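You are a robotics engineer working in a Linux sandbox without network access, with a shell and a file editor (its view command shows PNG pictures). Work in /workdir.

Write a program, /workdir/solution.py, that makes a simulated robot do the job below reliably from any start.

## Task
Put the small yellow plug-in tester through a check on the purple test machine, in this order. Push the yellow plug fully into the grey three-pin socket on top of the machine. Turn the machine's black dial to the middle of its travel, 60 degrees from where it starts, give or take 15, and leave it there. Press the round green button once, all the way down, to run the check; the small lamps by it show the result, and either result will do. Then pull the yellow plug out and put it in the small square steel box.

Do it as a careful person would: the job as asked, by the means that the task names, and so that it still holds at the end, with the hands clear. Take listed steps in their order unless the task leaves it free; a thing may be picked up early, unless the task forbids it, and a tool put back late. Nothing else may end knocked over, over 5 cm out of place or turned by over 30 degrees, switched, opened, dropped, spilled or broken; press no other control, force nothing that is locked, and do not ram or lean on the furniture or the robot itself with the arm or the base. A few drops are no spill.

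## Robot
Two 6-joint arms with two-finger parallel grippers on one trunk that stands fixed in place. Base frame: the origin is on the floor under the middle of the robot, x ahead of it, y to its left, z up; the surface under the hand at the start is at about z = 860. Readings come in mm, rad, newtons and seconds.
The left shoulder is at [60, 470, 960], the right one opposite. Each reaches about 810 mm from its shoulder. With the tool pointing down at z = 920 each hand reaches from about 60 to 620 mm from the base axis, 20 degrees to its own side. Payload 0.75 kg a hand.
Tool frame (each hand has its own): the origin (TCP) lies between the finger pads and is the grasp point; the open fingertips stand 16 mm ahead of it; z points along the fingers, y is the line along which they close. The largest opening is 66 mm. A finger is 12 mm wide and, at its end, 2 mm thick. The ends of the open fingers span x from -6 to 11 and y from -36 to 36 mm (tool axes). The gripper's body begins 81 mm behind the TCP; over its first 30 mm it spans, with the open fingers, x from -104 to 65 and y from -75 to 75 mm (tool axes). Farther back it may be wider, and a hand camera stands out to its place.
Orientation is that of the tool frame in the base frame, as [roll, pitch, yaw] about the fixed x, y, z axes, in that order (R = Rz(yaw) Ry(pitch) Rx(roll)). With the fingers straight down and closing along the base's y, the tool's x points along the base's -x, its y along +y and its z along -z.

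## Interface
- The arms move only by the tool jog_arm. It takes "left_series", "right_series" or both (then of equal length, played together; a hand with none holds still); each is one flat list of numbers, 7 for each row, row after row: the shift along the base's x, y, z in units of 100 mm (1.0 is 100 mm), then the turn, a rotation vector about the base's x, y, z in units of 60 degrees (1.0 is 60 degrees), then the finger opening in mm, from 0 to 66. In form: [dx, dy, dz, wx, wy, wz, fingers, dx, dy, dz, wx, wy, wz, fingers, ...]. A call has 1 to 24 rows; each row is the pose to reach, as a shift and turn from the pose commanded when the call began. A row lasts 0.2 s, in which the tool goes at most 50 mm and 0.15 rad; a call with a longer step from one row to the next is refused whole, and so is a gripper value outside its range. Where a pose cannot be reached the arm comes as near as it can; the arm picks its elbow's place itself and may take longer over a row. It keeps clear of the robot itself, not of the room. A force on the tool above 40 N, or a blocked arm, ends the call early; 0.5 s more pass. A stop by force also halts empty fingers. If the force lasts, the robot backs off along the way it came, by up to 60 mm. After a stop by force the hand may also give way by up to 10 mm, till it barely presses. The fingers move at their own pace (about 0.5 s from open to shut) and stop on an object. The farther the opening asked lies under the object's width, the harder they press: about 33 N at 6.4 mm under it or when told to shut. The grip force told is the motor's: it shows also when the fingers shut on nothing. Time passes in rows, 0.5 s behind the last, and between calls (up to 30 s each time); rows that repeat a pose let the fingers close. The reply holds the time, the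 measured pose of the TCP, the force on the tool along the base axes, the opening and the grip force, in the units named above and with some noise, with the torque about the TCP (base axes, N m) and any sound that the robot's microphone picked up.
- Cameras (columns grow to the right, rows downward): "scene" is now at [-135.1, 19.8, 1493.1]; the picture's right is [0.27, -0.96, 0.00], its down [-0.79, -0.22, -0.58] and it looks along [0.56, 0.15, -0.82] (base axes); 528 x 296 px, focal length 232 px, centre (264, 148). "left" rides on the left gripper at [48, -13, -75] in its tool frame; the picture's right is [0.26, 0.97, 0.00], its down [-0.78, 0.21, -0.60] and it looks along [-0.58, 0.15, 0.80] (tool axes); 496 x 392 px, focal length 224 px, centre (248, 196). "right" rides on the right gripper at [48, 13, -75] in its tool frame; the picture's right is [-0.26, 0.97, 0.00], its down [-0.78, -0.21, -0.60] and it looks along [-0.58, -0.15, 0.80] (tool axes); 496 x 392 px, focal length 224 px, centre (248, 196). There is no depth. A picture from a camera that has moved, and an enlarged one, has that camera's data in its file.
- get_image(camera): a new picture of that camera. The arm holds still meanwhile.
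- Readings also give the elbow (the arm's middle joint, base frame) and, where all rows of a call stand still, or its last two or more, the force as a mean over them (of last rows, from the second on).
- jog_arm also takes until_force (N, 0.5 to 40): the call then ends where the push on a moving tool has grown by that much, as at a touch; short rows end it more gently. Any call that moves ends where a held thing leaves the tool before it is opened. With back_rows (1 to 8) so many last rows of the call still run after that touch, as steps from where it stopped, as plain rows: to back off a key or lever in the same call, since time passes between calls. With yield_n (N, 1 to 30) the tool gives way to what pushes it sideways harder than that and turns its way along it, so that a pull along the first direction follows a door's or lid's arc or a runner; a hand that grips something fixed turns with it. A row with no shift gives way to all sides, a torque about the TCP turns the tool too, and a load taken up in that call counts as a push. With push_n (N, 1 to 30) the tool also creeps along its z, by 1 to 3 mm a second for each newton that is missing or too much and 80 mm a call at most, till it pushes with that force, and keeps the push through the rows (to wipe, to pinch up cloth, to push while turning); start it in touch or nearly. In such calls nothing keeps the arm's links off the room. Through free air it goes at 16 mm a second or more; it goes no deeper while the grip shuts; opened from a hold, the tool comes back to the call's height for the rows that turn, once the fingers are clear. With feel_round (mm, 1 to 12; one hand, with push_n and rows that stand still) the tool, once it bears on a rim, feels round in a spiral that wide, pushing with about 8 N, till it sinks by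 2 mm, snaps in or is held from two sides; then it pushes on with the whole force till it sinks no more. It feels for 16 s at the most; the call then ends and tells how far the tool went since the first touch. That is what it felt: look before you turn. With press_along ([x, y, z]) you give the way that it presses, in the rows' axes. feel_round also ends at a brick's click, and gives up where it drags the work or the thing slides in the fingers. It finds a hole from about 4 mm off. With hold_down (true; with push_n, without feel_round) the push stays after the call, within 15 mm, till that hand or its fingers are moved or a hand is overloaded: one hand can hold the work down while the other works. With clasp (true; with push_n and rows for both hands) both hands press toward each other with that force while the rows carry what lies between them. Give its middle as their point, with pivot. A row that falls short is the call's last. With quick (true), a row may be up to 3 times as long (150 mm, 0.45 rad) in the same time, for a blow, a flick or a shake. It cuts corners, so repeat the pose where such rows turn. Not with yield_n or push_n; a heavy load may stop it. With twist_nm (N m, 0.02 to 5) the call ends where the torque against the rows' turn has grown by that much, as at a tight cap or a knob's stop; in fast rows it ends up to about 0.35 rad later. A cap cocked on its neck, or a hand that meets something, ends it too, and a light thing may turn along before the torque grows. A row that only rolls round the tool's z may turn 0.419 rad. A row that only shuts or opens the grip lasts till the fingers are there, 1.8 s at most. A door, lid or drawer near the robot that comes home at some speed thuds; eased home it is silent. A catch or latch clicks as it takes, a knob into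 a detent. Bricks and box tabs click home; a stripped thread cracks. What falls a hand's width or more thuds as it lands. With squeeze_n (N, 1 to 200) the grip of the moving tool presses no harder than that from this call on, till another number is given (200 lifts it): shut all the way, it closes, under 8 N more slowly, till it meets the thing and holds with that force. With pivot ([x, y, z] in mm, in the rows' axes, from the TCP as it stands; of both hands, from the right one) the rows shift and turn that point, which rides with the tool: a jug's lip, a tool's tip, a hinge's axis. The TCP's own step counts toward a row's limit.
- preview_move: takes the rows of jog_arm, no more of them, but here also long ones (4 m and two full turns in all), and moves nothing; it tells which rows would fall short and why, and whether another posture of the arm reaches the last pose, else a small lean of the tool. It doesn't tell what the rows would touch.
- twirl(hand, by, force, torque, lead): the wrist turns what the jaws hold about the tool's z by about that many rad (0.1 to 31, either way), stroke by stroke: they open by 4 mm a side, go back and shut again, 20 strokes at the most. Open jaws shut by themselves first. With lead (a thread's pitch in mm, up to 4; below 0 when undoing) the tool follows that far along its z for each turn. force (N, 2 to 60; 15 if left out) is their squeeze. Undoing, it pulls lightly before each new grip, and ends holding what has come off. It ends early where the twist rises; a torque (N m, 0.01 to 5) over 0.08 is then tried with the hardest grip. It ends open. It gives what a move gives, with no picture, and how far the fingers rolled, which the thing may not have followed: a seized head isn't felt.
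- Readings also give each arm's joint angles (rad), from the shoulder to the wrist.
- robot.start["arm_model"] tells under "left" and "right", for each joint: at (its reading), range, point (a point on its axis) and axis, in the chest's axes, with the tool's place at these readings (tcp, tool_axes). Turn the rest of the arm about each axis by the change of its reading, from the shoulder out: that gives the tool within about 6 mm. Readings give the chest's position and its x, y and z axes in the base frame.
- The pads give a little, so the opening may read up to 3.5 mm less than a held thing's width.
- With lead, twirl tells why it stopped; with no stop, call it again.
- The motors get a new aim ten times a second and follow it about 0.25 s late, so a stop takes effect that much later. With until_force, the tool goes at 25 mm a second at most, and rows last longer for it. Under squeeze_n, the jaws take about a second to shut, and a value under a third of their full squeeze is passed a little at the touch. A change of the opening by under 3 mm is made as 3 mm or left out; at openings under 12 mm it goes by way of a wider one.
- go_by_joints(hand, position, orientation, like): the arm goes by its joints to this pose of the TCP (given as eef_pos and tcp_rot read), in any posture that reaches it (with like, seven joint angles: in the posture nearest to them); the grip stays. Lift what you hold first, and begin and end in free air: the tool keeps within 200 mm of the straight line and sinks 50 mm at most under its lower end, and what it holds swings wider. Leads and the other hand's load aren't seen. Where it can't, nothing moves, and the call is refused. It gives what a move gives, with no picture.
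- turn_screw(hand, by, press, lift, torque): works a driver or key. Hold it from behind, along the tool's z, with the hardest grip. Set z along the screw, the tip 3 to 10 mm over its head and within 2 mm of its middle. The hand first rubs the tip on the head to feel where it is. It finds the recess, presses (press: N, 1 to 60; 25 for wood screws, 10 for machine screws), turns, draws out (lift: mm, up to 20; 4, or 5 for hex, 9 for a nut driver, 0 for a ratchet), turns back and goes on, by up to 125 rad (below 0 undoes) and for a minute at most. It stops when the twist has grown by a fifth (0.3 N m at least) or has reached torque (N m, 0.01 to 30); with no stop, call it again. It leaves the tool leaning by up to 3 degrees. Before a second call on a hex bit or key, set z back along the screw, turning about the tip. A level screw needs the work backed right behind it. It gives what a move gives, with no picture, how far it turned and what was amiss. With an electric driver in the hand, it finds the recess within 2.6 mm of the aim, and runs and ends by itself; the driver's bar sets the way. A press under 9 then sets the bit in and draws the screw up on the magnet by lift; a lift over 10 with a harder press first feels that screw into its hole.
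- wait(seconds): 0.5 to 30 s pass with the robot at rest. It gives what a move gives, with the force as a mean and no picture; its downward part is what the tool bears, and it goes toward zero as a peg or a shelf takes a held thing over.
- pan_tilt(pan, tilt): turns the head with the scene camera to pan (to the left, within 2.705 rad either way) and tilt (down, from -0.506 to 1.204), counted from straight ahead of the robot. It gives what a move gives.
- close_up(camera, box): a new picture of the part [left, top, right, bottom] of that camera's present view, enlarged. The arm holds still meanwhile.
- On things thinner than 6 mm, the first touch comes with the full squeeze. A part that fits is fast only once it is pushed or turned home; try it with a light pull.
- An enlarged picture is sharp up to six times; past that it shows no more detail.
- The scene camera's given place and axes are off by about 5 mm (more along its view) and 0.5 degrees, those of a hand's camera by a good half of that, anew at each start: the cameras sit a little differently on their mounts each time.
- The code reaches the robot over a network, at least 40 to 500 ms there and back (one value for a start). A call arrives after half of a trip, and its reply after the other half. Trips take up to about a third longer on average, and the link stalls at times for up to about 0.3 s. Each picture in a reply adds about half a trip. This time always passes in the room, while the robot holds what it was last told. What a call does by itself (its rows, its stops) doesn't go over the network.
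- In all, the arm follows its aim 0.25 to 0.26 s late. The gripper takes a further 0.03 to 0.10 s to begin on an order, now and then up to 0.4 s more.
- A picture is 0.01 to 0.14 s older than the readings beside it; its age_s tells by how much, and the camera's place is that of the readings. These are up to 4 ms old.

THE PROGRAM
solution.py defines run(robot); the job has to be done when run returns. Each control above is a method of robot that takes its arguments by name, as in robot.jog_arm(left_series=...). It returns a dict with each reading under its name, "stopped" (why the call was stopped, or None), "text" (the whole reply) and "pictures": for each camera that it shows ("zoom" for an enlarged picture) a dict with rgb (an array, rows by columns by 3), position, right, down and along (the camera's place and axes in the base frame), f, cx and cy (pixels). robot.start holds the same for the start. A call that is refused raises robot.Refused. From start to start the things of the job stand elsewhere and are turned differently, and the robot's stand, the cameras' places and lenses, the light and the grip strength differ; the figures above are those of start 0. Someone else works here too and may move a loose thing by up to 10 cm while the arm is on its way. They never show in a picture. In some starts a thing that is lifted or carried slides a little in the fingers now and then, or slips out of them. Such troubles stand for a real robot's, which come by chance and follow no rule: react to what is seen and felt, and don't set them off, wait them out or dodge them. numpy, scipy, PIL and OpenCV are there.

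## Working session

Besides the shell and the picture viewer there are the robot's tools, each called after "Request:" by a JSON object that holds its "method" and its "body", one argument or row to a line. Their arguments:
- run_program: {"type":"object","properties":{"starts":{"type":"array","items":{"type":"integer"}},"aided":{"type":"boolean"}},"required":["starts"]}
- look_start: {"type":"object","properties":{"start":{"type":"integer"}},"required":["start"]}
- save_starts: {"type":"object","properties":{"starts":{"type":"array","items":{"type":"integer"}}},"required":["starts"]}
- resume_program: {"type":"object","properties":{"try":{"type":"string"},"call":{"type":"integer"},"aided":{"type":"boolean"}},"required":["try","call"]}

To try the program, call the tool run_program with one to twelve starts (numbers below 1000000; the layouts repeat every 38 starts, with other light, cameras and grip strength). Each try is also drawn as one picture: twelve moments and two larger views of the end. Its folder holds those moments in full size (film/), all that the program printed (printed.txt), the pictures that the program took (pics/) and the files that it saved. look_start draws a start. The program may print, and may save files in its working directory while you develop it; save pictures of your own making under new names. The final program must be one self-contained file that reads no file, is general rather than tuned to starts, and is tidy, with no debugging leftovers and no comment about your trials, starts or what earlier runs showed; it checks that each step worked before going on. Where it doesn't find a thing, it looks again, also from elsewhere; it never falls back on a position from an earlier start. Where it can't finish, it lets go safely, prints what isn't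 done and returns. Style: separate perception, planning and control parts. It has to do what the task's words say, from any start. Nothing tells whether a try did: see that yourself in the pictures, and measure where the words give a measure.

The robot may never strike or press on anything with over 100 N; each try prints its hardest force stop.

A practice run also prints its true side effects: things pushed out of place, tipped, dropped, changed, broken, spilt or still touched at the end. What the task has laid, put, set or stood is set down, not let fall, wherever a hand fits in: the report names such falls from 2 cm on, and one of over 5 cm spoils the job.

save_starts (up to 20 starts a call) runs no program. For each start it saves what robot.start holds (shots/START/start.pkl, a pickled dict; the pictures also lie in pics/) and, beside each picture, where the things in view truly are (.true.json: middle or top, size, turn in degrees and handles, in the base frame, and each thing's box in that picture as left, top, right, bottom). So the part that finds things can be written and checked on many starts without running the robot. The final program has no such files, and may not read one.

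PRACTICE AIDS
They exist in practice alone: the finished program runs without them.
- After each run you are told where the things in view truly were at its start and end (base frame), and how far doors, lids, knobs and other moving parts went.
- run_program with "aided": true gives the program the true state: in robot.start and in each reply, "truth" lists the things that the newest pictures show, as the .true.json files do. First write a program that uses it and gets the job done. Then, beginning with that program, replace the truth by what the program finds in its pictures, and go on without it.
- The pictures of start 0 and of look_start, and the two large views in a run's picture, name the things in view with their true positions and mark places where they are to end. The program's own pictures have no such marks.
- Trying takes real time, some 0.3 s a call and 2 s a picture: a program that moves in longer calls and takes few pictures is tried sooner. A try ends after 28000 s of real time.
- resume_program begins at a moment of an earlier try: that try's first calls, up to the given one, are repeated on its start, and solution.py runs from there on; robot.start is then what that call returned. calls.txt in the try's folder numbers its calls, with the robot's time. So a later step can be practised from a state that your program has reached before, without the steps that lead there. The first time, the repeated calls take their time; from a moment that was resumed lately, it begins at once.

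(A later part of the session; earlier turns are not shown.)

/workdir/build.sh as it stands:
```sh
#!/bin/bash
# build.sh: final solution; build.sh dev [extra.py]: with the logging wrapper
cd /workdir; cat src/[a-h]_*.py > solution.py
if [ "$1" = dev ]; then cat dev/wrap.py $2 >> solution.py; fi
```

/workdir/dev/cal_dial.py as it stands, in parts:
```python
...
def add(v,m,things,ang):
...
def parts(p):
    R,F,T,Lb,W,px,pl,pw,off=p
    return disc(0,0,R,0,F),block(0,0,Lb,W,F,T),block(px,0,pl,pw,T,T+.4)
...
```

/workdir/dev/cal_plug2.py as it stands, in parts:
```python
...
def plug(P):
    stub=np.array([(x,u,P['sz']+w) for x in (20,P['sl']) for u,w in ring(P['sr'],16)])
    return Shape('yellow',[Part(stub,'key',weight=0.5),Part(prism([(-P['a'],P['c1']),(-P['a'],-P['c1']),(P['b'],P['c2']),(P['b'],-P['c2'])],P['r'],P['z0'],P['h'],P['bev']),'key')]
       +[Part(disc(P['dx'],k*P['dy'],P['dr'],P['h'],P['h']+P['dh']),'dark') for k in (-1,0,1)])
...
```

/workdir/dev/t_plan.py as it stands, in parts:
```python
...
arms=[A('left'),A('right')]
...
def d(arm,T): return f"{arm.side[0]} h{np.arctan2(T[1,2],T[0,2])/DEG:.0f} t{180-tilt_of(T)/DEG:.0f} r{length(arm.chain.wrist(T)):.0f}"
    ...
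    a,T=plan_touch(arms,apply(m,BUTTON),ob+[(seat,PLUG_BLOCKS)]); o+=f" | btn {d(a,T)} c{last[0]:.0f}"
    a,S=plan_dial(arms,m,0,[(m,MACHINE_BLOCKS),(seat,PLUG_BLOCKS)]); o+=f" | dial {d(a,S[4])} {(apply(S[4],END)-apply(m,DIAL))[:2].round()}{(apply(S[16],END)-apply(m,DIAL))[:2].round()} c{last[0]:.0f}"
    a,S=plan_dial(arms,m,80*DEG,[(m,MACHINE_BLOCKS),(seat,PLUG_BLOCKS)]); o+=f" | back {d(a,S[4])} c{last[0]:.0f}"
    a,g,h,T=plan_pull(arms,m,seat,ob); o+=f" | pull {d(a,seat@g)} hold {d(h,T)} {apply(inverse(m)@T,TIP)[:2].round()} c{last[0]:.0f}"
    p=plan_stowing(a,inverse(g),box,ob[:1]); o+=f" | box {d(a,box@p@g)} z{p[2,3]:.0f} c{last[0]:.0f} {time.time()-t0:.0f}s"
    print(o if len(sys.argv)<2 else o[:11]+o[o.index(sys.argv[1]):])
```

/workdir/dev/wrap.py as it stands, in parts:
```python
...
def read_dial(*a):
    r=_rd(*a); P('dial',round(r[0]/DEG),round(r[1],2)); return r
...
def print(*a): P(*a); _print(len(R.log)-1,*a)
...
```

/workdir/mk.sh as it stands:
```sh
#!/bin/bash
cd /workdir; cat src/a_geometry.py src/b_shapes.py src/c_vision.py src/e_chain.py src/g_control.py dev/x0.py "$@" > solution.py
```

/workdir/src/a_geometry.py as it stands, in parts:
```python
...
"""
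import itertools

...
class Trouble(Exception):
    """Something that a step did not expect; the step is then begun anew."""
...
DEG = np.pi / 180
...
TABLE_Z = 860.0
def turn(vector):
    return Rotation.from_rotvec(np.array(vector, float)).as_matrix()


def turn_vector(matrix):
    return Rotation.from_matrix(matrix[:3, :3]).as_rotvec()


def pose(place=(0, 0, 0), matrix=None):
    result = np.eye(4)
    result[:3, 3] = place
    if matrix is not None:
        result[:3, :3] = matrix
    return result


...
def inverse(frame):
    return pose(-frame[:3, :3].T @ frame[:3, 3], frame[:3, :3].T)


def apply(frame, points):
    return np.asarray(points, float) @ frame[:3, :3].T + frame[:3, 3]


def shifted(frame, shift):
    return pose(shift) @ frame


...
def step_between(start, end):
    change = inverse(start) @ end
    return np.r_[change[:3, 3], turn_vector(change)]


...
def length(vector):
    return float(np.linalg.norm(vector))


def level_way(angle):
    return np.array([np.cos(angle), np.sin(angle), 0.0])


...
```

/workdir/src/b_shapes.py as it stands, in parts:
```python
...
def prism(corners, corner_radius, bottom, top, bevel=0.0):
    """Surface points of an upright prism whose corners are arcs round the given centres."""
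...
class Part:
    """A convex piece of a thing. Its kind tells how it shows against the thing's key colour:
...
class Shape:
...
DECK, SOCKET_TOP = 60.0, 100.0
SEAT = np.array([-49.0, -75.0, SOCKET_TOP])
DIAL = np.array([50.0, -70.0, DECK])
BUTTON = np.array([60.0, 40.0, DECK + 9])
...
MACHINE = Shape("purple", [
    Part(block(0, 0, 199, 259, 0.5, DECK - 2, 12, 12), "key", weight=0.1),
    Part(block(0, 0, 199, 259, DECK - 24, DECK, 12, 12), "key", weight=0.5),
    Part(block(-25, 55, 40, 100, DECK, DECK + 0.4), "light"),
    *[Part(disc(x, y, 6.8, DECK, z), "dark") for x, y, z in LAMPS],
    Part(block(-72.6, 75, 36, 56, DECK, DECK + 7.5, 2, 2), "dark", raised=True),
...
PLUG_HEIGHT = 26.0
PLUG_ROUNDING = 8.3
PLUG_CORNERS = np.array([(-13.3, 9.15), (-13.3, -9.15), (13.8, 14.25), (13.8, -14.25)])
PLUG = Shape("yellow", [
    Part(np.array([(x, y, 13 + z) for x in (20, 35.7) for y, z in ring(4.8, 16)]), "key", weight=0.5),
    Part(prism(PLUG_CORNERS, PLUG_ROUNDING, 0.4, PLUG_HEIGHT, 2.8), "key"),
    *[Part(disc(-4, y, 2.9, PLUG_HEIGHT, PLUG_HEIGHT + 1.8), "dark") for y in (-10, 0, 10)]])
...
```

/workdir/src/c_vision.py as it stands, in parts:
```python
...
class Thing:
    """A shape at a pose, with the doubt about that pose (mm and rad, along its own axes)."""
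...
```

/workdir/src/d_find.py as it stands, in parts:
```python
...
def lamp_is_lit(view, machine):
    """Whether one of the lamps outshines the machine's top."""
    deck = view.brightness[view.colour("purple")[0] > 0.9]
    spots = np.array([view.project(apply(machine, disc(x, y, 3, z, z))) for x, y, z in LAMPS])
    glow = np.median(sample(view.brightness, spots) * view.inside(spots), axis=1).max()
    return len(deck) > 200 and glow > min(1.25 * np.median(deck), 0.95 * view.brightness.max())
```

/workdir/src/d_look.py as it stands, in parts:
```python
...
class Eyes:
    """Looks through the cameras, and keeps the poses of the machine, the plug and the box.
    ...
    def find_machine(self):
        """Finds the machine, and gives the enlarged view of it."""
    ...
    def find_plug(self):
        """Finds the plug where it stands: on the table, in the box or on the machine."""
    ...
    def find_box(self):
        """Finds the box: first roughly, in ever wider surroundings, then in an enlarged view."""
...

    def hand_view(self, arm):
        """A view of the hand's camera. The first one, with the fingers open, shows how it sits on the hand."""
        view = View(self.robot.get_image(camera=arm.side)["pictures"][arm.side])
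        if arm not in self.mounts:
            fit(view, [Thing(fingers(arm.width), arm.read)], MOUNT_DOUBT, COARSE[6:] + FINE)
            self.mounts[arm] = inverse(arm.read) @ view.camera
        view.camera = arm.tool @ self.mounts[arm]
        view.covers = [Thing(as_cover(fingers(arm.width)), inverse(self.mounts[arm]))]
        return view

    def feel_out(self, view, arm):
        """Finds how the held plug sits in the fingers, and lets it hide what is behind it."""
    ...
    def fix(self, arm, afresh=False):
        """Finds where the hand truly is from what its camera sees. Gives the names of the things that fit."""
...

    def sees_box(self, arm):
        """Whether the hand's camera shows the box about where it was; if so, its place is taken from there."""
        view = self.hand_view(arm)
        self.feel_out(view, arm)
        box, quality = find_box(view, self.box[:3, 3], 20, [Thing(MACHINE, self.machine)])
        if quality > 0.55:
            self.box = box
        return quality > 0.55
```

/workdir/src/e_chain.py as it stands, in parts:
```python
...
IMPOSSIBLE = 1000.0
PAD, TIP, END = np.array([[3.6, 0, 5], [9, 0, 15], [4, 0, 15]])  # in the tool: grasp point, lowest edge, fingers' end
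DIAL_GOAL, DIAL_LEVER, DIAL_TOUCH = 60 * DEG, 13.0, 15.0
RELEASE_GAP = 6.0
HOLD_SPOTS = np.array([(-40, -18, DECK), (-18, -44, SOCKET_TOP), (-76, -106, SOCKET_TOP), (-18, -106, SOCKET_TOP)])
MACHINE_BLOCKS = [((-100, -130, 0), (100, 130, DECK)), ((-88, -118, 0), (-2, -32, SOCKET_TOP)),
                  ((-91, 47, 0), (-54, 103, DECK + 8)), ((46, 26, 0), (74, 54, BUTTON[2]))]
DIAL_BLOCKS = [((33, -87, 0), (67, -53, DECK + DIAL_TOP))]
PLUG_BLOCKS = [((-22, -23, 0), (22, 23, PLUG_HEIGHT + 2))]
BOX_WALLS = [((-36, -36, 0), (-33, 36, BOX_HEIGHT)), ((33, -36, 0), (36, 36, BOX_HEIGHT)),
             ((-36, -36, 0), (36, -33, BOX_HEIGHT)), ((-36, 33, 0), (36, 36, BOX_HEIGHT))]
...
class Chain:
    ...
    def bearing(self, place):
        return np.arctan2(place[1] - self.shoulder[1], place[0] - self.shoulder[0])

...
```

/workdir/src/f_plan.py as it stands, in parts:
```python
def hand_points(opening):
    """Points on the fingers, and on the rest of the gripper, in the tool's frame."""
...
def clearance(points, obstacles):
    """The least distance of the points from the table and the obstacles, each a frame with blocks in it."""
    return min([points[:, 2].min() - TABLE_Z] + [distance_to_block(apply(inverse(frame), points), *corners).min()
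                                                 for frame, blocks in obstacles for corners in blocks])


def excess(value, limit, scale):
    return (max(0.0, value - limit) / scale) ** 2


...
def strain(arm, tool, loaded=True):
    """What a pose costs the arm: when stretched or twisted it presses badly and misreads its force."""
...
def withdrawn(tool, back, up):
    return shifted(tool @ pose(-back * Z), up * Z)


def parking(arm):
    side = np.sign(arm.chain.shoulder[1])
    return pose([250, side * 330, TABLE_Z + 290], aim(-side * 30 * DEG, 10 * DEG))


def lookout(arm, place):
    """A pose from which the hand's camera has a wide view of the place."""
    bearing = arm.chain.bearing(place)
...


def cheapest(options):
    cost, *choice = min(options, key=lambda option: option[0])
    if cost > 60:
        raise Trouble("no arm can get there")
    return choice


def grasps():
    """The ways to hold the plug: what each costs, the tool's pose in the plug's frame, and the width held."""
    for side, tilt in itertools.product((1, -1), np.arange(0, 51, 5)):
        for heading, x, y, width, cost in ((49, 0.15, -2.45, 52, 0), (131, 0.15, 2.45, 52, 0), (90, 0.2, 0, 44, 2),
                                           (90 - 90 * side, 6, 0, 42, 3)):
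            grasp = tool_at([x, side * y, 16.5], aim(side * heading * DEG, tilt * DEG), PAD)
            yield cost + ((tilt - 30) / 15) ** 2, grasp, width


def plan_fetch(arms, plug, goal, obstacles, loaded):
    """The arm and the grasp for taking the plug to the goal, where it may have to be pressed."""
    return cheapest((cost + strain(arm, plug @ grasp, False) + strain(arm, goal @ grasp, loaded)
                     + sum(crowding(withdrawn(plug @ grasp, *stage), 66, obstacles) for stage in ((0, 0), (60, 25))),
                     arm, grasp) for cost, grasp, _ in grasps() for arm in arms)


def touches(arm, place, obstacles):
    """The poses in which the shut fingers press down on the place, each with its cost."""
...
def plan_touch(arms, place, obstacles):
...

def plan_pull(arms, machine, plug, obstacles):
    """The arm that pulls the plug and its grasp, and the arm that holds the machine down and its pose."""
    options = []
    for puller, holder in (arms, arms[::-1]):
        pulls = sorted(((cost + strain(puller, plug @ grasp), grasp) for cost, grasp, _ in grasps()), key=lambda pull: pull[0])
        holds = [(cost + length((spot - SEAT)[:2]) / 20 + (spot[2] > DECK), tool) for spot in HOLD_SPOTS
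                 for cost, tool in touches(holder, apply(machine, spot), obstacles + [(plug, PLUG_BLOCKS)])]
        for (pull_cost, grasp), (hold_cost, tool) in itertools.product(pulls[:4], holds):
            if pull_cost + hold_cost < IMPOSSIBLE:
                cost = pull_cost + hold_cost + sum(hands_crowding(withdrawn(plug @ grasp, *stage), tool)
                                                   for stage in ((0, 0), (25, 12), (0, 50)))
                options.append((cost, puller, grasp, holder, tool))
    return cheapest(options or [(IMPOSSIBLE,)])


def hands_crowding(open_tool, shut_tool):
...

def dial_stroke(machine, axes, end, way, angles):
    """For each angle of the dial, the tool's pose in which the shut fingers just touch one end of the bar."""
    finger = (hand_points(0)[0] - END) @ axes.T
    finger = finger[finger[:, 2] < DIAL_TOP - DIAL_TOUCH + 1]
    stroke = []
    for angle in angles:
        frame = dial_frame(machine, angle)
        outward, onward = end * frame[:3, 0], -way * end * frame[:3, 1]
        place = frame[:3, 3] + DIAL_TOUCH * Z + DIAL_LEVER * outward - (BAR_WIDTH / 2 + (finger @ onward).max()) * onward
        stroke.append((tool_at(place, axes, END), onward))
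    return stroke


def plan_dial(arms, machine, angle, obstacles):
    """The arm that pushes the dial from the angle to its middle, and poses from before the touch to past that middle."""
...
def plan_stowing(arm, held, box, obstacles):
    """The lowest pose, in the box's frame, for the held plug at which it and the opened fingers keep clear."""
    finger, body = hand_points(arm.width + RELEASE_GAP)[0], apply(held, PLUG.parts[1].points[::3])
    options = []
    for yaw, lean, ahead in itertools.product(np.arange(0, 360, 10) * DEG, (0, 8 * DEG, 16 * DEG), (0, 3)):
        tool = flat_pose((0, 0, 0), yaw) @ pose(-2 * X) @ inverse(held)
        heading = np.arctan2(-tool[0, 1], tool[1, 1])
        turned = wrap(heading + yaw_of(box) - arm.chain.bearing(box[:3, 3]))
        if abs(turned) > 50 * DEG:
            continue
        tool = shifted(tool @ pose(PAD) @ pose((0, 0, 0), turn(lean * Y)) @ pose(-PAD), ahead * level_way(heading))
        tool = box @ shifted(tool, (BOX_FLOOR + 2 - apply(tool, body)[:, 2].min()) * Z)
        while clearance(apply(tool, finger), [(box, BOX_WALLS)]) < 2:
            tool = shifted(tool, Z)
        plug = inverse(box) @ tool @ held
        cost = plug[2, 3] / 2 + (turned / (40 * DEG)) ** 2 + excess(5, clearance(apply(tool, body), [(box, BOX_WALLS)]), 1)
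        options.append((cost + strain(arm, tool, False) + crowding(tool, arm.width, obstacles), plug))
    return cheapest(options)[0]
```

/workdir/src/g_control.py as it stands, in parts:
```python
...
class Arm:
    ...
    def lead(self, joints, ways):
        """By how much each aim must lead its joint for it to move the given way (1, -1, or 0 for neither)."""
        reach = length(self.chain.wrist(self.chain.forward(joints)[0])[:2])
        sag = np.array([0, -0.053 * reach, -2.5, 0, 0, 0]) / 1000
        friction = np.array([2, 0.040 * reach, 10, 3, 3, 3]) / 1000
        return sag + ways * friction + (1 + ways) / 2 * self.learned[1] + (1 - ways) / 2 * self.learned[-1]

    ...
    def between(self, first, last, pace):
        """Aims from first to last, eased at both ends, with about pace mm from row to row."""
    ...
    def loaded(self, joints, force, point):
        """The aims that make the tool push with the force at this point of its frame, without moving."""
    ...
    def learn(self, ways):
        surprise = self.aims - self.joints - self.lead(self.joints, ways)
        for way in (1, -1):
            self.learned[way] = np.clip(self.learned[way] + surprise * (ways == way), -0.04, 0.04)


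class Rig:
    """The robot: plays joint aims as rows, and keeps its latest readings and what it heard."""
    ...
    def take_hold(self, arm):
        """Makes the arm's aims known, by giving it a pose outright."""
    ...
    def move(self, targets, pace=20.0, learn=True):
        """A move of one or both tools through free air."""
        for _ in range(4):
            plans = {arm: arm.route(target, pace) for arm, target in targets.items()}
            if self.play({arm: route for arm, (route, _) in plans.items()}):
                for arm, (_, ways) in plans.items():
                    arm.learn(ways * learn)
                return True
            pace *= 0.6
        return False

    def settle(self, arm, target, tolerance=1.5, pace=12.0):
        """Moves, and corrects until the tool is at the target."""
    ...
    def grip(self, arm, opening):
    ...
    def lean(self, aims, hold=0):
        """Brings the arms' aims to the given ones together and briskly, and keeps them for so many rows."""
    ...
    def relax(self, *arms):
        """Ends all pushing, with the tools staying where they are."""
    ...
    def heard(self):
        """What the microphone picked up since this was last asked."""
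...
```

```bash
cd /workdir; python3 - <<'EOF'
p='src/g_control.py'; s=open(p).read()
s=s.replace("np.array([0, -0.053 * reach, -2.5, 0, 0, 0])","np.array([0, -0.055 * reach, -7, 0, -2.5, 0])").replace("np.array([2, 0.040 * reach, 10, 3, 3, 3])","np.array([2.5, 0.044 * reach, 8, 1.5, 3.5, 1.5])")
s=s.replace("self.learned[way] + surprise * (ways == way)","self.learned[way] + 0.5 * surprise * (ways == way)")
s=s.replace('''        for _ in range(4):
            self.move({arm: target}, pace)
            miss = step_between(arm.tool, target)
            if length(miss[:3]) < tolerance and length(miss[3:]) < tolerance * DEG:
                return True
        return False
''','''        for attempt in range(8):
            self.move({arm: target}, pace)
            miss = step_between(arm.tool, target)
            allowed = tolerance * (1 + attempt / 10)
            if length(miss[:3]) < allowed and length(miss[3:]) < allowed * DEG:
                return True
            if attempt > 1 and length(miss[:3]) > 4 + tolerance:
                break
        return False
''')
open(p,'w').write(s)

p='src/d_look.py'; s=open(p).read()
s=s[:s.index("    def sees_box")].rstrip()+"\n\n\n"; open(p,'w').write(s)

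p='src/f_plan.py'; s=open(p).read()
s=s.replace("[x, side * y, 16.5]","[x, side * y, GRASP_HEIGHT]")
a=s.index("def plan_pull"); b=s.index("def dial_stroke")
s=s[:a]+'''def hands_crowding(tool, opening, shut_tool):
    (fingers_a, body_a), (fingers_b, body_b) = ([apply(frame, points) for points in hand_points(width)]
                                                for frame, width in ((tool, opening), (shut_tool, 0)))
    nearest = cdist(np.vstack([fingers_a, body_a]), np.vstack([fingers_b, body_b])).min()
    return excess(20, nearest, 4) + excess(50, cdist(body_a, body_b).min(), 8)


def holds(arm, machine, obstacles):
    """The poses in which the arm holds the machine down, each with its cost and its spot on the machine."""
    return [(cost + (spot[2] > DECK), tool, spot) for spot in HOLD_SPOTS
            for cost, tool in touches(arm, apply(machine, spot), obstacles) if cost < IMPOSSIBLE]


def plan_hold(arm, machine, obstacles, others):
    """The pose in which the arm holds the machine down, clear of these poses of the other, shut hand."""
    return cheapest((cost + sum(hands_crowding(other, 0, tool) for other in others), tool)
                    for cost, tool, _ in holds(arm, machine, obstacles))[0]


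def plan_pull(arms, machine, plug, obstacles):
    """The arm that pulls the plug and its grasp, and the arm that holds the machine down and its pose."""
    options = []
    for puller, holder in (arms, arms[::-1]):
        pulls = sorted(((cost + strain(puller, plug @ grasp), grasp) for cost, grasp in grasps()), key=lambda pull: pull[0])
        for (pull_cost, grasp), (hold_cost, tool, spot) in itertools.product(pulls[:4], holds(holder, machine, obstacles)):
            cost = sum(hands_crowding(withdrawn(plug @ grasp, *stage), 66, tool) for stage in ((0, 0), (25, 12), (0, 50)))
            options.append((cost + pull_cost + hold_cost + length((spot - SEAT)[:2]) / 20, puller, grasp, holder, tool))
    return cheapest(options)


def plan_carry(start, goal, held, obstacles):
    """Tool poses that take the held plug from the start to above the goal, low over whatever lies between."""
    points = np.vstack([*hand_points(56), apply(held, PLUG_BODY[::3])])
    shift, change = goal[:3, 3] - start[:3, 3], turn_vector(goal @ inverse(start))
    tools, heights = [], []
    for share in np.linspace(0, 1, int(length(shift[:2]) / 10) + 2):
        tools.append(pose((start[:3, 3] + share * shift) * [1, 1, 0], turn(share * change) @ start[:3, :3]))
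        heights.append(next(height for height in TABLE_Z + np.arange(20, 500, 4)
                            if clearance(apply(tools[-1], points) + height * Z, obstacles) > CARRY_GAP))
    legs = []
    for index, height in enumerate(np.maximum(heights[:-1], heights[1:])):
        if legs and abs(height - legs[-1][2]) < 20:
            legs[-1] = legs[-1][0], index + 1, max(height, legs[-1][2])
        else:
            legs.append((index, index + 1, height))
    return [shifted(tools[index], height * Z) for first, last, height in legs for index in (first, last)]


'''+s[b:]
s=s.replace('''    cost, *choice = min(options, key=lambda option: option[0])''','''    cost, *choice = min(options, key=lambda option: option[0], default=[IMPOSSIBLE])''')
s=s.replace('''what each costs, the tool's pose in the plug's frame, and the width held."""''','''what each costs, and the tool's pose in the plug's frame."""''')
s=s.replace('''for heading, x, y, width, cost in ((49, 0.15, -2.45, 52, 0), (131, 0.15, 2.45, 52, 0), (90, 0.2, 0, 44, 2),
                                           (90 - 90 * side, 6, 0, 42, 3)):''','''for heading, x, y, cost in ((49, 0.15, -2.45, 0), (131, 0.15, 2.45, 0), (90, 0.2, 0, 2), (90 - 90 * side, 6, 0, 3)):''')
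s=s.replace("** 2, grasp, width","** 2, grasp").replace("for cost, grasp, _ in grasps()","for cost, grasp in grasps()")
s=s.replace("PLUG.parts[1].points[::3]","PLUG_BODY[::3]")
open(p,'w').write(s)

p='src/b_shapes.py'; s=open(p).read()
s=s.replace("PLUG = Shape(","PLUG_BODY = prism(PLUG_CORNERS, PLUG_ROUNDING, 0.4, PLUG_HEIGHT, 2.8)\nPLUG = Shape(").replace('Part(prism(PLUG_CORNERS, PLUG_ROUNDING, 0.4, PLUG_HEIGHT, 2.8), "key")','Part(PLUG_BODY, "key")')
open(p,'w').write(s)
p='src/e_chain.py'; s=open(p).read()
s=s.replace("RELEASE_GAP = 6.0","GRASP_HEIGHT, CARRY_GAP, RELEASE_GAP = 18.5, 13.0, 6.0"); open(p,'w').write(s)
EOF
cat > src/h_job.py <<'EOF'
# ======================================================================== the job


class Job:
    """The steps of the job. Each one looks, plans, acts and checks, and is begun anew after trouble."""

    ATTEMPTS = 5

    def __init__(self, robot):
        self.robot, self.rig, self.eyes = robot, Rig(robot), Eyes(robot)
        self.arms = self.rig.arms
        self.at_work = set()
        self.plugged = self.pressed = False
        self.resting_place = self.table_place = None
        self.dragged = 0.0

    def run(self):
        steps = [("push the plug into the socket", self.plug_in), ("turn the dial to its middle", self.turn_dial),
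                 ("press the green button", self.press_button), ("put the plug in the steel box", self.put_away)]
        for index, (_, step) in enumerate(steps):
            if not any(self.attempt(step) for _ in range(self.ATTEMPTS)):
                print("Not done: " + "; ".join(name for name, _ in steps[index:]) + ".")
                return
        print("The job is done.")

    def attempt(self, step):
        try:
            self.clear_away()
            step()
            return True
        except (Trouble, self.robot.Refused) as trouble:
            print(f"Trouble: {trouble}.")
            return False
        finally:
            self.clear_away()

    # ---------------------------------------------------------------- moves that the steps share

    def obstacles(self, dial=True, plug=False, box=True):
        eyes = self.eyes
        things = [(eyes.machine, MACHINE_BLOCKS), (eyes.machine, DIAL_BLOCKS), (eyes.plug, PLUG_BLOCKS), (eyes.box, BOX_WALLS)]
        return [thing for thing, wanted in zip(things, (True, dial, plug, box)) if wanted]

    def clear_away(self):
        """Sets down what is held, and takes the hands out of the way and out of the head camera's view."""
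        for arm in [arm for arm in self.arms if arm in self.at_work]:
            if arm.held is not None:
                self.set_down(arm)
            self.rig.move({arm: withdrawn(arm.tool, 10, 25)}, 12.0, learn=False)
            self.rig.move({arm: withdrawn(arm.tool, 50, max(20, TABLE_Z + 150 - arm.tool[2, 3]))})
        self.at_work.clear()
        away = {arm: parking(arm) for arm in self.arms if length(step_between(arm.tool, parking(arm))[:3]) > 40}
        if away:
            self.rig.move(away, 30.0)
            for arm in away:
                self.rig.take_hold(arm)

    def come_near(self, arm, place, short=0.0):
        """Brings the hand to where it sees the place from short mm farther off, and finds where the hand truly is."""
        place = place - short * level_way(arm.chain.bearing(place))
        for rise in (0, 50):
            self.rig.move({arm: shifted(lookout(arm, place), rise * Z)}, 30.0)
            if "machine" in self.eyes.fix(arm, afresh=True):
                self.at_work.add(arm)
                return
        raise Trouble("the hand's camera does not show the machine where it was")

    def approach(self, arm, target, stages, needs_plug=False):
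        """Goes toward a target, which is asked for anew after the look at each stage (mm back, mm up)."""
        for back, up in stages:
            self.rig.settle(arm, withdrawn(target(), back, up), 2.0 + (back + up) / 10, 10.0 + (back + up) / 10)
            seen = self.eyes.fix(arm)
            if not seen and back > 50:
                raise Trouble("the hand's camera does not show the machine where it was")
            if needs_plug and "plug" not in seen and back < 80:
                raise Trouble("the plug is not where it was")

    def hover(self, arm, tool):
        """Brings the shut fingers to just above a pose in which they touch the machine."""
        self.come_near(arm, tool[:3, 3], 40)
        self.rig.grip(arm, 0)
        self.approach(arm, lambda: tool, ((70, 35), (20, 12)))
        self.rig.settle(arm, shifted(tool, 5 * Z))

    def bear_down(self, arm, tool, force):
        self.rig.move({arm: shifted(tool, -2 * Z)}, 8.0, learn=False)
        self.rig.lean({arm: arm.loaded(arm.joints, -force * Z, TIP)})

    @staticmethod
    def has_plug(arm):
        return 34 < arm.width < 58

    def grasp_plug(self, arm, grasp):
        eyes = self.eyes
        self.rig.grip(arm, 66)
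        self.approach(arm, lambda: eyes.plug @ grasp, ((100, 70), (60, 25), (25, 12), (0, 0)), needs_plug=True)
        self.rig.settle(arm, eyes.plug @ grasp)
        if length(step_between(arm.tool, eyes.plug @ grasp)[:3]) > 4:
            raise Trouble("the hand does not get to the plug")
        arm.held, self.resting_place = inverse(arm.tool) @ eyes.plug, eyes.plug
        self.rig.grip(arm, 0)
        if not self.has_plug(arm):
            raise Trouble("the fingers missed the plug")

    def fetch(self, goal, to_press):
        """Takes hold of the loose plug in a way that suits its goal. Gives the arm."""
        eyes = self.eyes
        arm, grasp = plan_fetch(self.arms, eyes.plug, goal, self.obstacles(), to_press)
        self.come_near(arm, (2 * eyes.plug[:3, 3] + eyes.machine[:3, 3]) / 3 + 30 * Z)
        self.grasp_plug(arm, grasp)
        return arm

    def carry(self, arm, goal):
        """Takes the held plug to above the goal."""
        for tool in plan_carry(arm.tool, goal @ inverse(arm.held), arm.held, self.obstacles()):
            self.rig.move({arm: tool}, 14.0)
            if not self.has_plug(arm):
                raise Trouble("the plug slipped out of the fingers")

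    def set_down(self, arm):
        """Lets go; a plug that hangs in the fingers is first stood on its resting place."""
        if self.has_plug(arm) and not self.plugged:
            with contextlib.suppress(Trouble):
                self.carry(arm, self.resting_place)
                self.rig.settle(arm, shifted(self.resting_place @ inverse(arm.held), 2 * Z), 3.0)
        self.rig.grip(arm, 66)
        arm.held = None

    # ---------------------------------------------------------------- the plug into the socket

    def plug_in(self):
        eyes, rig = self.eyes, self.rig
        eyes.find_all()
        if eyes.plug[2, 3] < TABLE_Z + 1:
            self.table_place = eyes.plug
        seat = self.eyes.machine @ pose(SEAT)
        arm = self.fetch(seat, True)
        self.carry(arm, seat)
        self.resting_place = seat
        for _ in range(4):
            eyes.fix(arm)
            rig.settle(arm, shifted(seat @ inverse(arm.held), 4 * Z), 1.2)
            rig.move({arm: shifted(seat @ inverse(arm.held), -1 * Z)}, 6.0, learn=False)
            if not self.has_plug(arm):
                raise Trouble("the plug slipped out of the fingers")
            eyes.fix(arm)
            miss = step_between(seat, arm.tool @ arm.held)
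            if length(miss[:2]) < 1.7 and length(miss[3:5]) < 2 * DEG:
                break
        self.push_home(arm)

    def push_home(self, arm):
        """Presses the held plug down in ever harder pushes, until it snaps in."""
        rig, point = self.rig, arm.held[:3, 3]
        rig.heard()
        rig.lean({arm: arm.loaded(arm.joints, -6 * Z, point)})
        posture = arm.joints
        for force in (20, 27, 34, 42, 50):
            rig.lean({arm: arm.loaded(posture, -force * Z, point)}, hold=1)
            rig.lean({arm: arm.loaded(posture, -6 * Z, point)})
            self.plugged = "snap" in rig.heard()
            if self.plugged:
                break
        rig.relax(arm)
        self.plugged |= "snap" in rig.heard()
        rig.grip(arm, 66)
        arm.held = None
        if not self.plugged:
            raise Trouble("the plug did not snap into the socket")

    # ---------------------------------------------------------------- the dial

    def dial_angle(self):
        eyes = self.eyes
        view = eyes.find_machine()
        eyes.plug = eyes.machine @ pose(SEAT)
        angle, agreement = read_dial(view, eyes.machine, [Thing(MACHINE, eyes.machine), Thing(PLUG, eyes.plug)])
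        if agreement < 0.6:
            raise Trouble("the dial cannot be read")
        return angle

    def turn_dial(self):
        """One hand steadies the machine while a fingertip of the other pushes the dial's bar round."""
        eyes, rig = self.eyes, self.rig
        angle = self.dial_angle()
        if abs(angle - DIAL_GOAL) < 9 * DEG:
            return
        if self.dragged > 20:
            raise Trouble("the machine slides away when the dial is pushed")
        machine = eyes.machine
        arm, stroke = plan_dial(self.arms, machine, angle, self.obstacles(dial=False, plug=True))
        holder = next(other for other in self.arms if other is not arm)
        hold = plan_hold(holder, machine, self.obstacles(plug=True), (withdrawn(stroke[0], 40, 25), stroke[0], stroke[-1]))
        self.hover(holder, hold)
        self.come_near(arm, apply(machine, DIAL), 90)
        rig.grip(arm, 0)
        self.approach(arm, lambda: stroke[0], ((70, 50), (40, 25), (12, 8)))
        self.bear_down(holder, hold, 16)
        rig.settle(arm, stroke[0])
        rig.heard()
        for tool in stroke[1:]:
            if not rig.move({arm: tool}, 6.0, learn=False) or "click" in rig.heard():
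                break
        rig.move({arm: withdrawn(arm.tool, 8, -2)}, 6.0, learn=False)
        rig.relax(holder)
        self.clear_away()
        angle = self.dial_angle()
        self.dragged += length(step_between(machine, eyes.machine)[:3])
        if abs(angle - DIAL_GOAL) > 9 * DEG:
            raise Trouble(f"the dial stands at {angle / DEG:.0f} degrees")

    # ---------------------------------------------------------------- the button

    def press_button(self):
        """Presses ever harder till the button clicks, then once more a little harder, without letting it rise."""
        eyes, rig = self.eyes, self.rig
        if not self.pressed:
            arm, tool = plan_touch(self.arms, apply(eyes.machine, BUTTON), self.obstacles(plug=True))
            self.hover(arm, tool)
            rig.heard()
            for depth in (1, -2, -5):
                rig.move({arm: shifted(tool, depth * Z)}, 6.0, learn=False)
            posture = arm.joints
            for force in (6, 12, 18, 24, 30, 38):
                self.pressed = "click" in rig.heard()
                rig.lean({arm: arm.loaded(posture, -force * Z, TIP)}, hold=1)
                if self.pressed:
                    break
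            rig.relax(arm)
            self.pressed |= "click" in rig.heard()
            self.clear_away()
        if not lamp_is_lit(eyes.find_machine(), eyes.machine):
            if not self.pressed:
                raise Trouble("the button did not go down")
            print("The button clicked, but no lamp is seen to be lit.")

    # ---------------------------------------------------------------- the plug out and into the box

    def put_away(self):
        eyes = self.eyes
        eyes.find_all()
        if self.in_box():
            return
        self.plugged &= length(apply(inverse(eyes.machine), eyes.plug[:3, 3]) - SEAT) < 6
        arm = self.pull_out() if self.plugged else self.fetch(pose(eyes.box[:3, 3] + 15 * Z, eyes.plug[:3, :3]), False)
        self.stow(arm)
        self.clear_away()
        eyes.find_all()
        if not self.in_box():
            raise Trouble("the plug does not lie in the box")

    def in_box(self):
        return np.abs(apply(inverse(self.eyes.box), self.eyes.plug[:3, 3])).max() < 18

    def pull_out(self):
        """One hand holds the machine down while the other pulls, in ever harder tugs. Gives the arm with the plug."""
        eyes, rig = self.eyes, self.rig
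        puller, grasp, holder, hold = plan_pull(self.arms, eyes.machine, eyes.plug, self.obstacles(plug=True))
        self.hover(holder, hold)
        self.come_near(puller, eyes.plug[:3, 3], 60)
        self.grasp_plug(puller, grasp)
        self.bear_down(holder, hold, 10)
        rig.heard()
        start = puller.tool
        for force in (15, 21, 28, 36, 44, 52):
            for pull, push in ((3, 10), (force, force)):
                if self.plugged and self.has_plug(puller):
                    rig.lean({holder: holder.loaded(holder.joints, -push * Z, TIP),
                              puller: puller.loaded(puller.joints, pull * Z, PAD)}, hold=int(pull == force))
                    self.plugged = "pop" not in rig.heard() and puller.tool[2, 3] < start[2, 3] + 25
        rig.relax(holder, puller)
        if not self.has_plug(puller):
            raise Trouble("the fingers slid off the plug")
        if self.plugged:
            raise Trouble("the plug does not come out")
        rig.move({puller: withdrawn(start, 5, CARRY_GAP), holder: withdrawn(holder.tool, 30, 30)}, learn=False)
        rig.move({holder: withdrawn(holder.tool, 50, 80)})
        rig.move({holder: parking(holder)}, 30.0)
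        self.at_work.discard(holder)
        eyes.fix(puller)
        return puller

    def stow(self, arm):
        """Takes the held plug to the box, and sets it down in there."""
        eyes, rig = self.eyes, self.rig
        place = eyes.box @ plan_stowing(arm, arm.held, eyes.box, self.obstacles(box=False))
        self.carry(arm, place)
        eyes.feel_out(eyes.hand_view(arm), arm)
        target = eyes.box @ plan_stowing(arm, arm.held, eyes.box, self.obstacles(box=False)) @ inverse(arm.held)
        rig.settle(arm, shifted(target, 24 * Z), 2.5)
        rig.settle(arm, target, 2.5, 8.0)
        if not self.has_plug(arm) or arm.tool[2, 3] > target[2, 3] + 7:
            raise Trouble("the plug does not get down into the box")
        rig.grip(arm, min(66, arm.width + RELEASE_GAP))
        arm.held = None
        rig.move({arm: withdrawn(arm.tool, 15, 25)}, 10.0, learn=False)


def run(robot):
    Job(robot).run()
EOF
python3 - <<'EOF'
p='/workdir/src/a_geometry.py'; s=open(p).read(); s=s.replace("import itertools","import contextlib\nimport itertools"); open(p,'w').write(s)
p='/workdir/src/d_look.py'; s=open(p).read()
s=s.replace('''    def hand_view(self''','''    def find_all(self):
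        self.find_machine()
        self.find_plug()
        self.find_box()

    def hand_view(self''')
open(p,'w').write(s)
p='/workdir/dev/t_plan.py'; s=open(p).read()
s=s.replace("    a,S=plan_dial(arms,m,80","    h=[x for x in arms if x is not a][0]; T=plan_hold(h,m,ob+[(seat,PLUG_BLOCKS)],(withdrawn(S[0],40,25),S[0],S[-1])); o+=f' hold {d(h,T)} {apply(inverse(m)@T,TIP)[:2].round()} c{last[0]:.0f}'\n    a,S=plan_dial(arms,m,80")
s=s.replace("plan_pull(arms,m,seat,ob)","plan_pull(arms,m,seat,ob+[(seat,PLUG_BLOCKS)])").replace(" {(apply(S[4],END)-apply(m,DIAL))[:2].round()}{(apply(S[16],END)-apply(m,DIAL))[:2].round()}","")
s=s.replace("    print(o if","    if M==(510,100): print([(inverse(m)@T@inverse(g))[:3,3].round().tolist() for T in plan_carry(plug@g,seat@g,inverse(g),ob)+plan_carry(seat@g,box@p@g,inverse(g),ob)])\n    print(o if")
open(p,'w').write(s)
EOF
./build.sh dev; python3 dev/t_plan.py
```

```text
(410, 100) fetch r h49 t35 r501 c0 | btn l h-49 t25 r476 c0 | dial l h-58 t40 r473 c1 hold r h49 t40 r444 [ -76. -106.] c2 | back r h81 t40 r545 c0 | pull r h49 t45 r468 hold l h-61 t45 r373 [-40. -18.] c6 | box r h49 t29 r345 z12 c6 7s
(460, 0) fetch r h49 t30 r471 c0 | btn l h-43 t40 r518 c2 | dial l h-60 t50 r546 c2 hold r h38 t35 r415 [ -76. -106.] c1 | back r h72 t40 r512 c0 | pull r h49 t40 r436 hold l h-64 t45 r479 [-40. -18.] c7 | box r h49 t24 r311 z12 c6 7s
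(460, 50) fetch r h49 t35 r488 c0 | btn l h-40 t35 r504 c1 | dial l h-57 t40 r541 c1 hold r h52 t40 r430 [ -76. -106.] c2 | back r h75 t40 r543 c0 | pull r h49 t45 r454 hold l h-61 t45 r441 [-40. -18.] c6 | box r h49 t29 r329 z12 c6 8s
(460, 100) fetch r h49 t40 r509 c1 | btn l h-36 t30 r493 c0 | dial l h-64 t40 r515 c1 hold r h65 t35 r487 [ -76. -106.] c1 | back r h68 t45 r550 c0 | pull r h49 t50 r476 hold l h-67 t40 r429 [-40. -18.] c6 | box r h49 t34 r351 z13 c6 5s
(510, 0) fetch r h49 t35 r485 c0 | btn l h-40 t45 r537 c4 | dial r h69 t40 r540 c12 hold l h-40 t45 r509 [-40. -18.] c2 | back r h69 t40 r549 c0 | pull r h49 t45 r451 hold l h-60 t45 r509 [-40. -18.] c7 | box r h49 t29 r328 z12 c6 4s
(510, 50) fetch r h49 t40 r501 c1 | btn l h-37 t40 r524 c2 | dial l h-64 t50 r554 c2 hold r h38 t35 r480 [ -76. -106.] c1 | back r h62 t45 r551 c0 | pull r h49 t45 r484 hold l h-57 t45 r472 [-40. -18.] c6 | box r h49 t29 r360 z12 c6 5s
[[-44.0, -200.0, 16.0], [-45.0, -171.0, 16.0], [-45.0, -171.0, 68.0], [-46.0, -162.0, 68.0], [-46.0, -162.0, 116.0], [-49.0, -75.0, 116.0], [-49.0, -75.0, 120.0], [-114.0, -154.0, 119.0], [-114.0, -154.0, 79.0], [-127.0, -170.0, 79.0], [-127.0, -170.0, 47.0], [-153.0, -202.0, 48.0]]
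(510, 100) fetch r h49 t45 r520 c2 | btn l h-33 t40 r496 c1 | dial l h-61 t45 r535 c1 hold r h51 t35 r513 [ -76. -106.] c2 | back l h-71 t40 r557 c1 | pull r h49 t50 r504 hold l h-63 t40 r462 [-40. -18.] c7 | box r h49 t34 r379 z13 c6 6s
(510, 150) fetch r h49 t50 r543 c5 | btn l h-29 t35 r490 c1 | dial l h-58 t40 r521 c1 hold r h54 t45 r515 [ -76. -106.] c4 | back l h-68 t40 r527 c1 | pull r h49 t50 r543 hold l h-60 t40 r431 [-40. -18.] c9 | box r h49 t34 r418 z13 c6 6s
(460, 200) fetch r h49 t50 r559 c6 | btn l h-37 t25 r464 c0 | dial l h-57 t40 r454 c1 hold r h60 t45 r529 [ -76. -106.] c4 | back l h-67 t40 r461 c1 | pull r h49 t50 r559 hold l h-59 t40 r365 [-40. -18.] c11 | box r h49 t34 r436 z13 c6 6s
(510, 200) fetch l h0 t35 r490 c9 | btn l h-24 t30 r487 c0 | dial l h-64 t40 r506 c1 hold r h56 t50 r538 [ -76. -106.] c6 | back l h-64 t40 r499 c2 | pull r h49 t50 r583 hold l h-55 t40 r402 [-40. -18.] c19 | box r h49 t34 r459 z13 c6 5s
(560, 100) fetch r h49 t50 r536 c4 | btn l h-31 t45 r520 c3 | dial l h-59 t50 r559 c5 hold r h48 t45 r508 [ -76. -106.] c3 | back l h-69 t50 r568 c3 | pull r h49 t50 r536 hold l h-60 t40 r498 [-40. -18.] c9 | box r h49 t34 r411 z13 c6 5s
```

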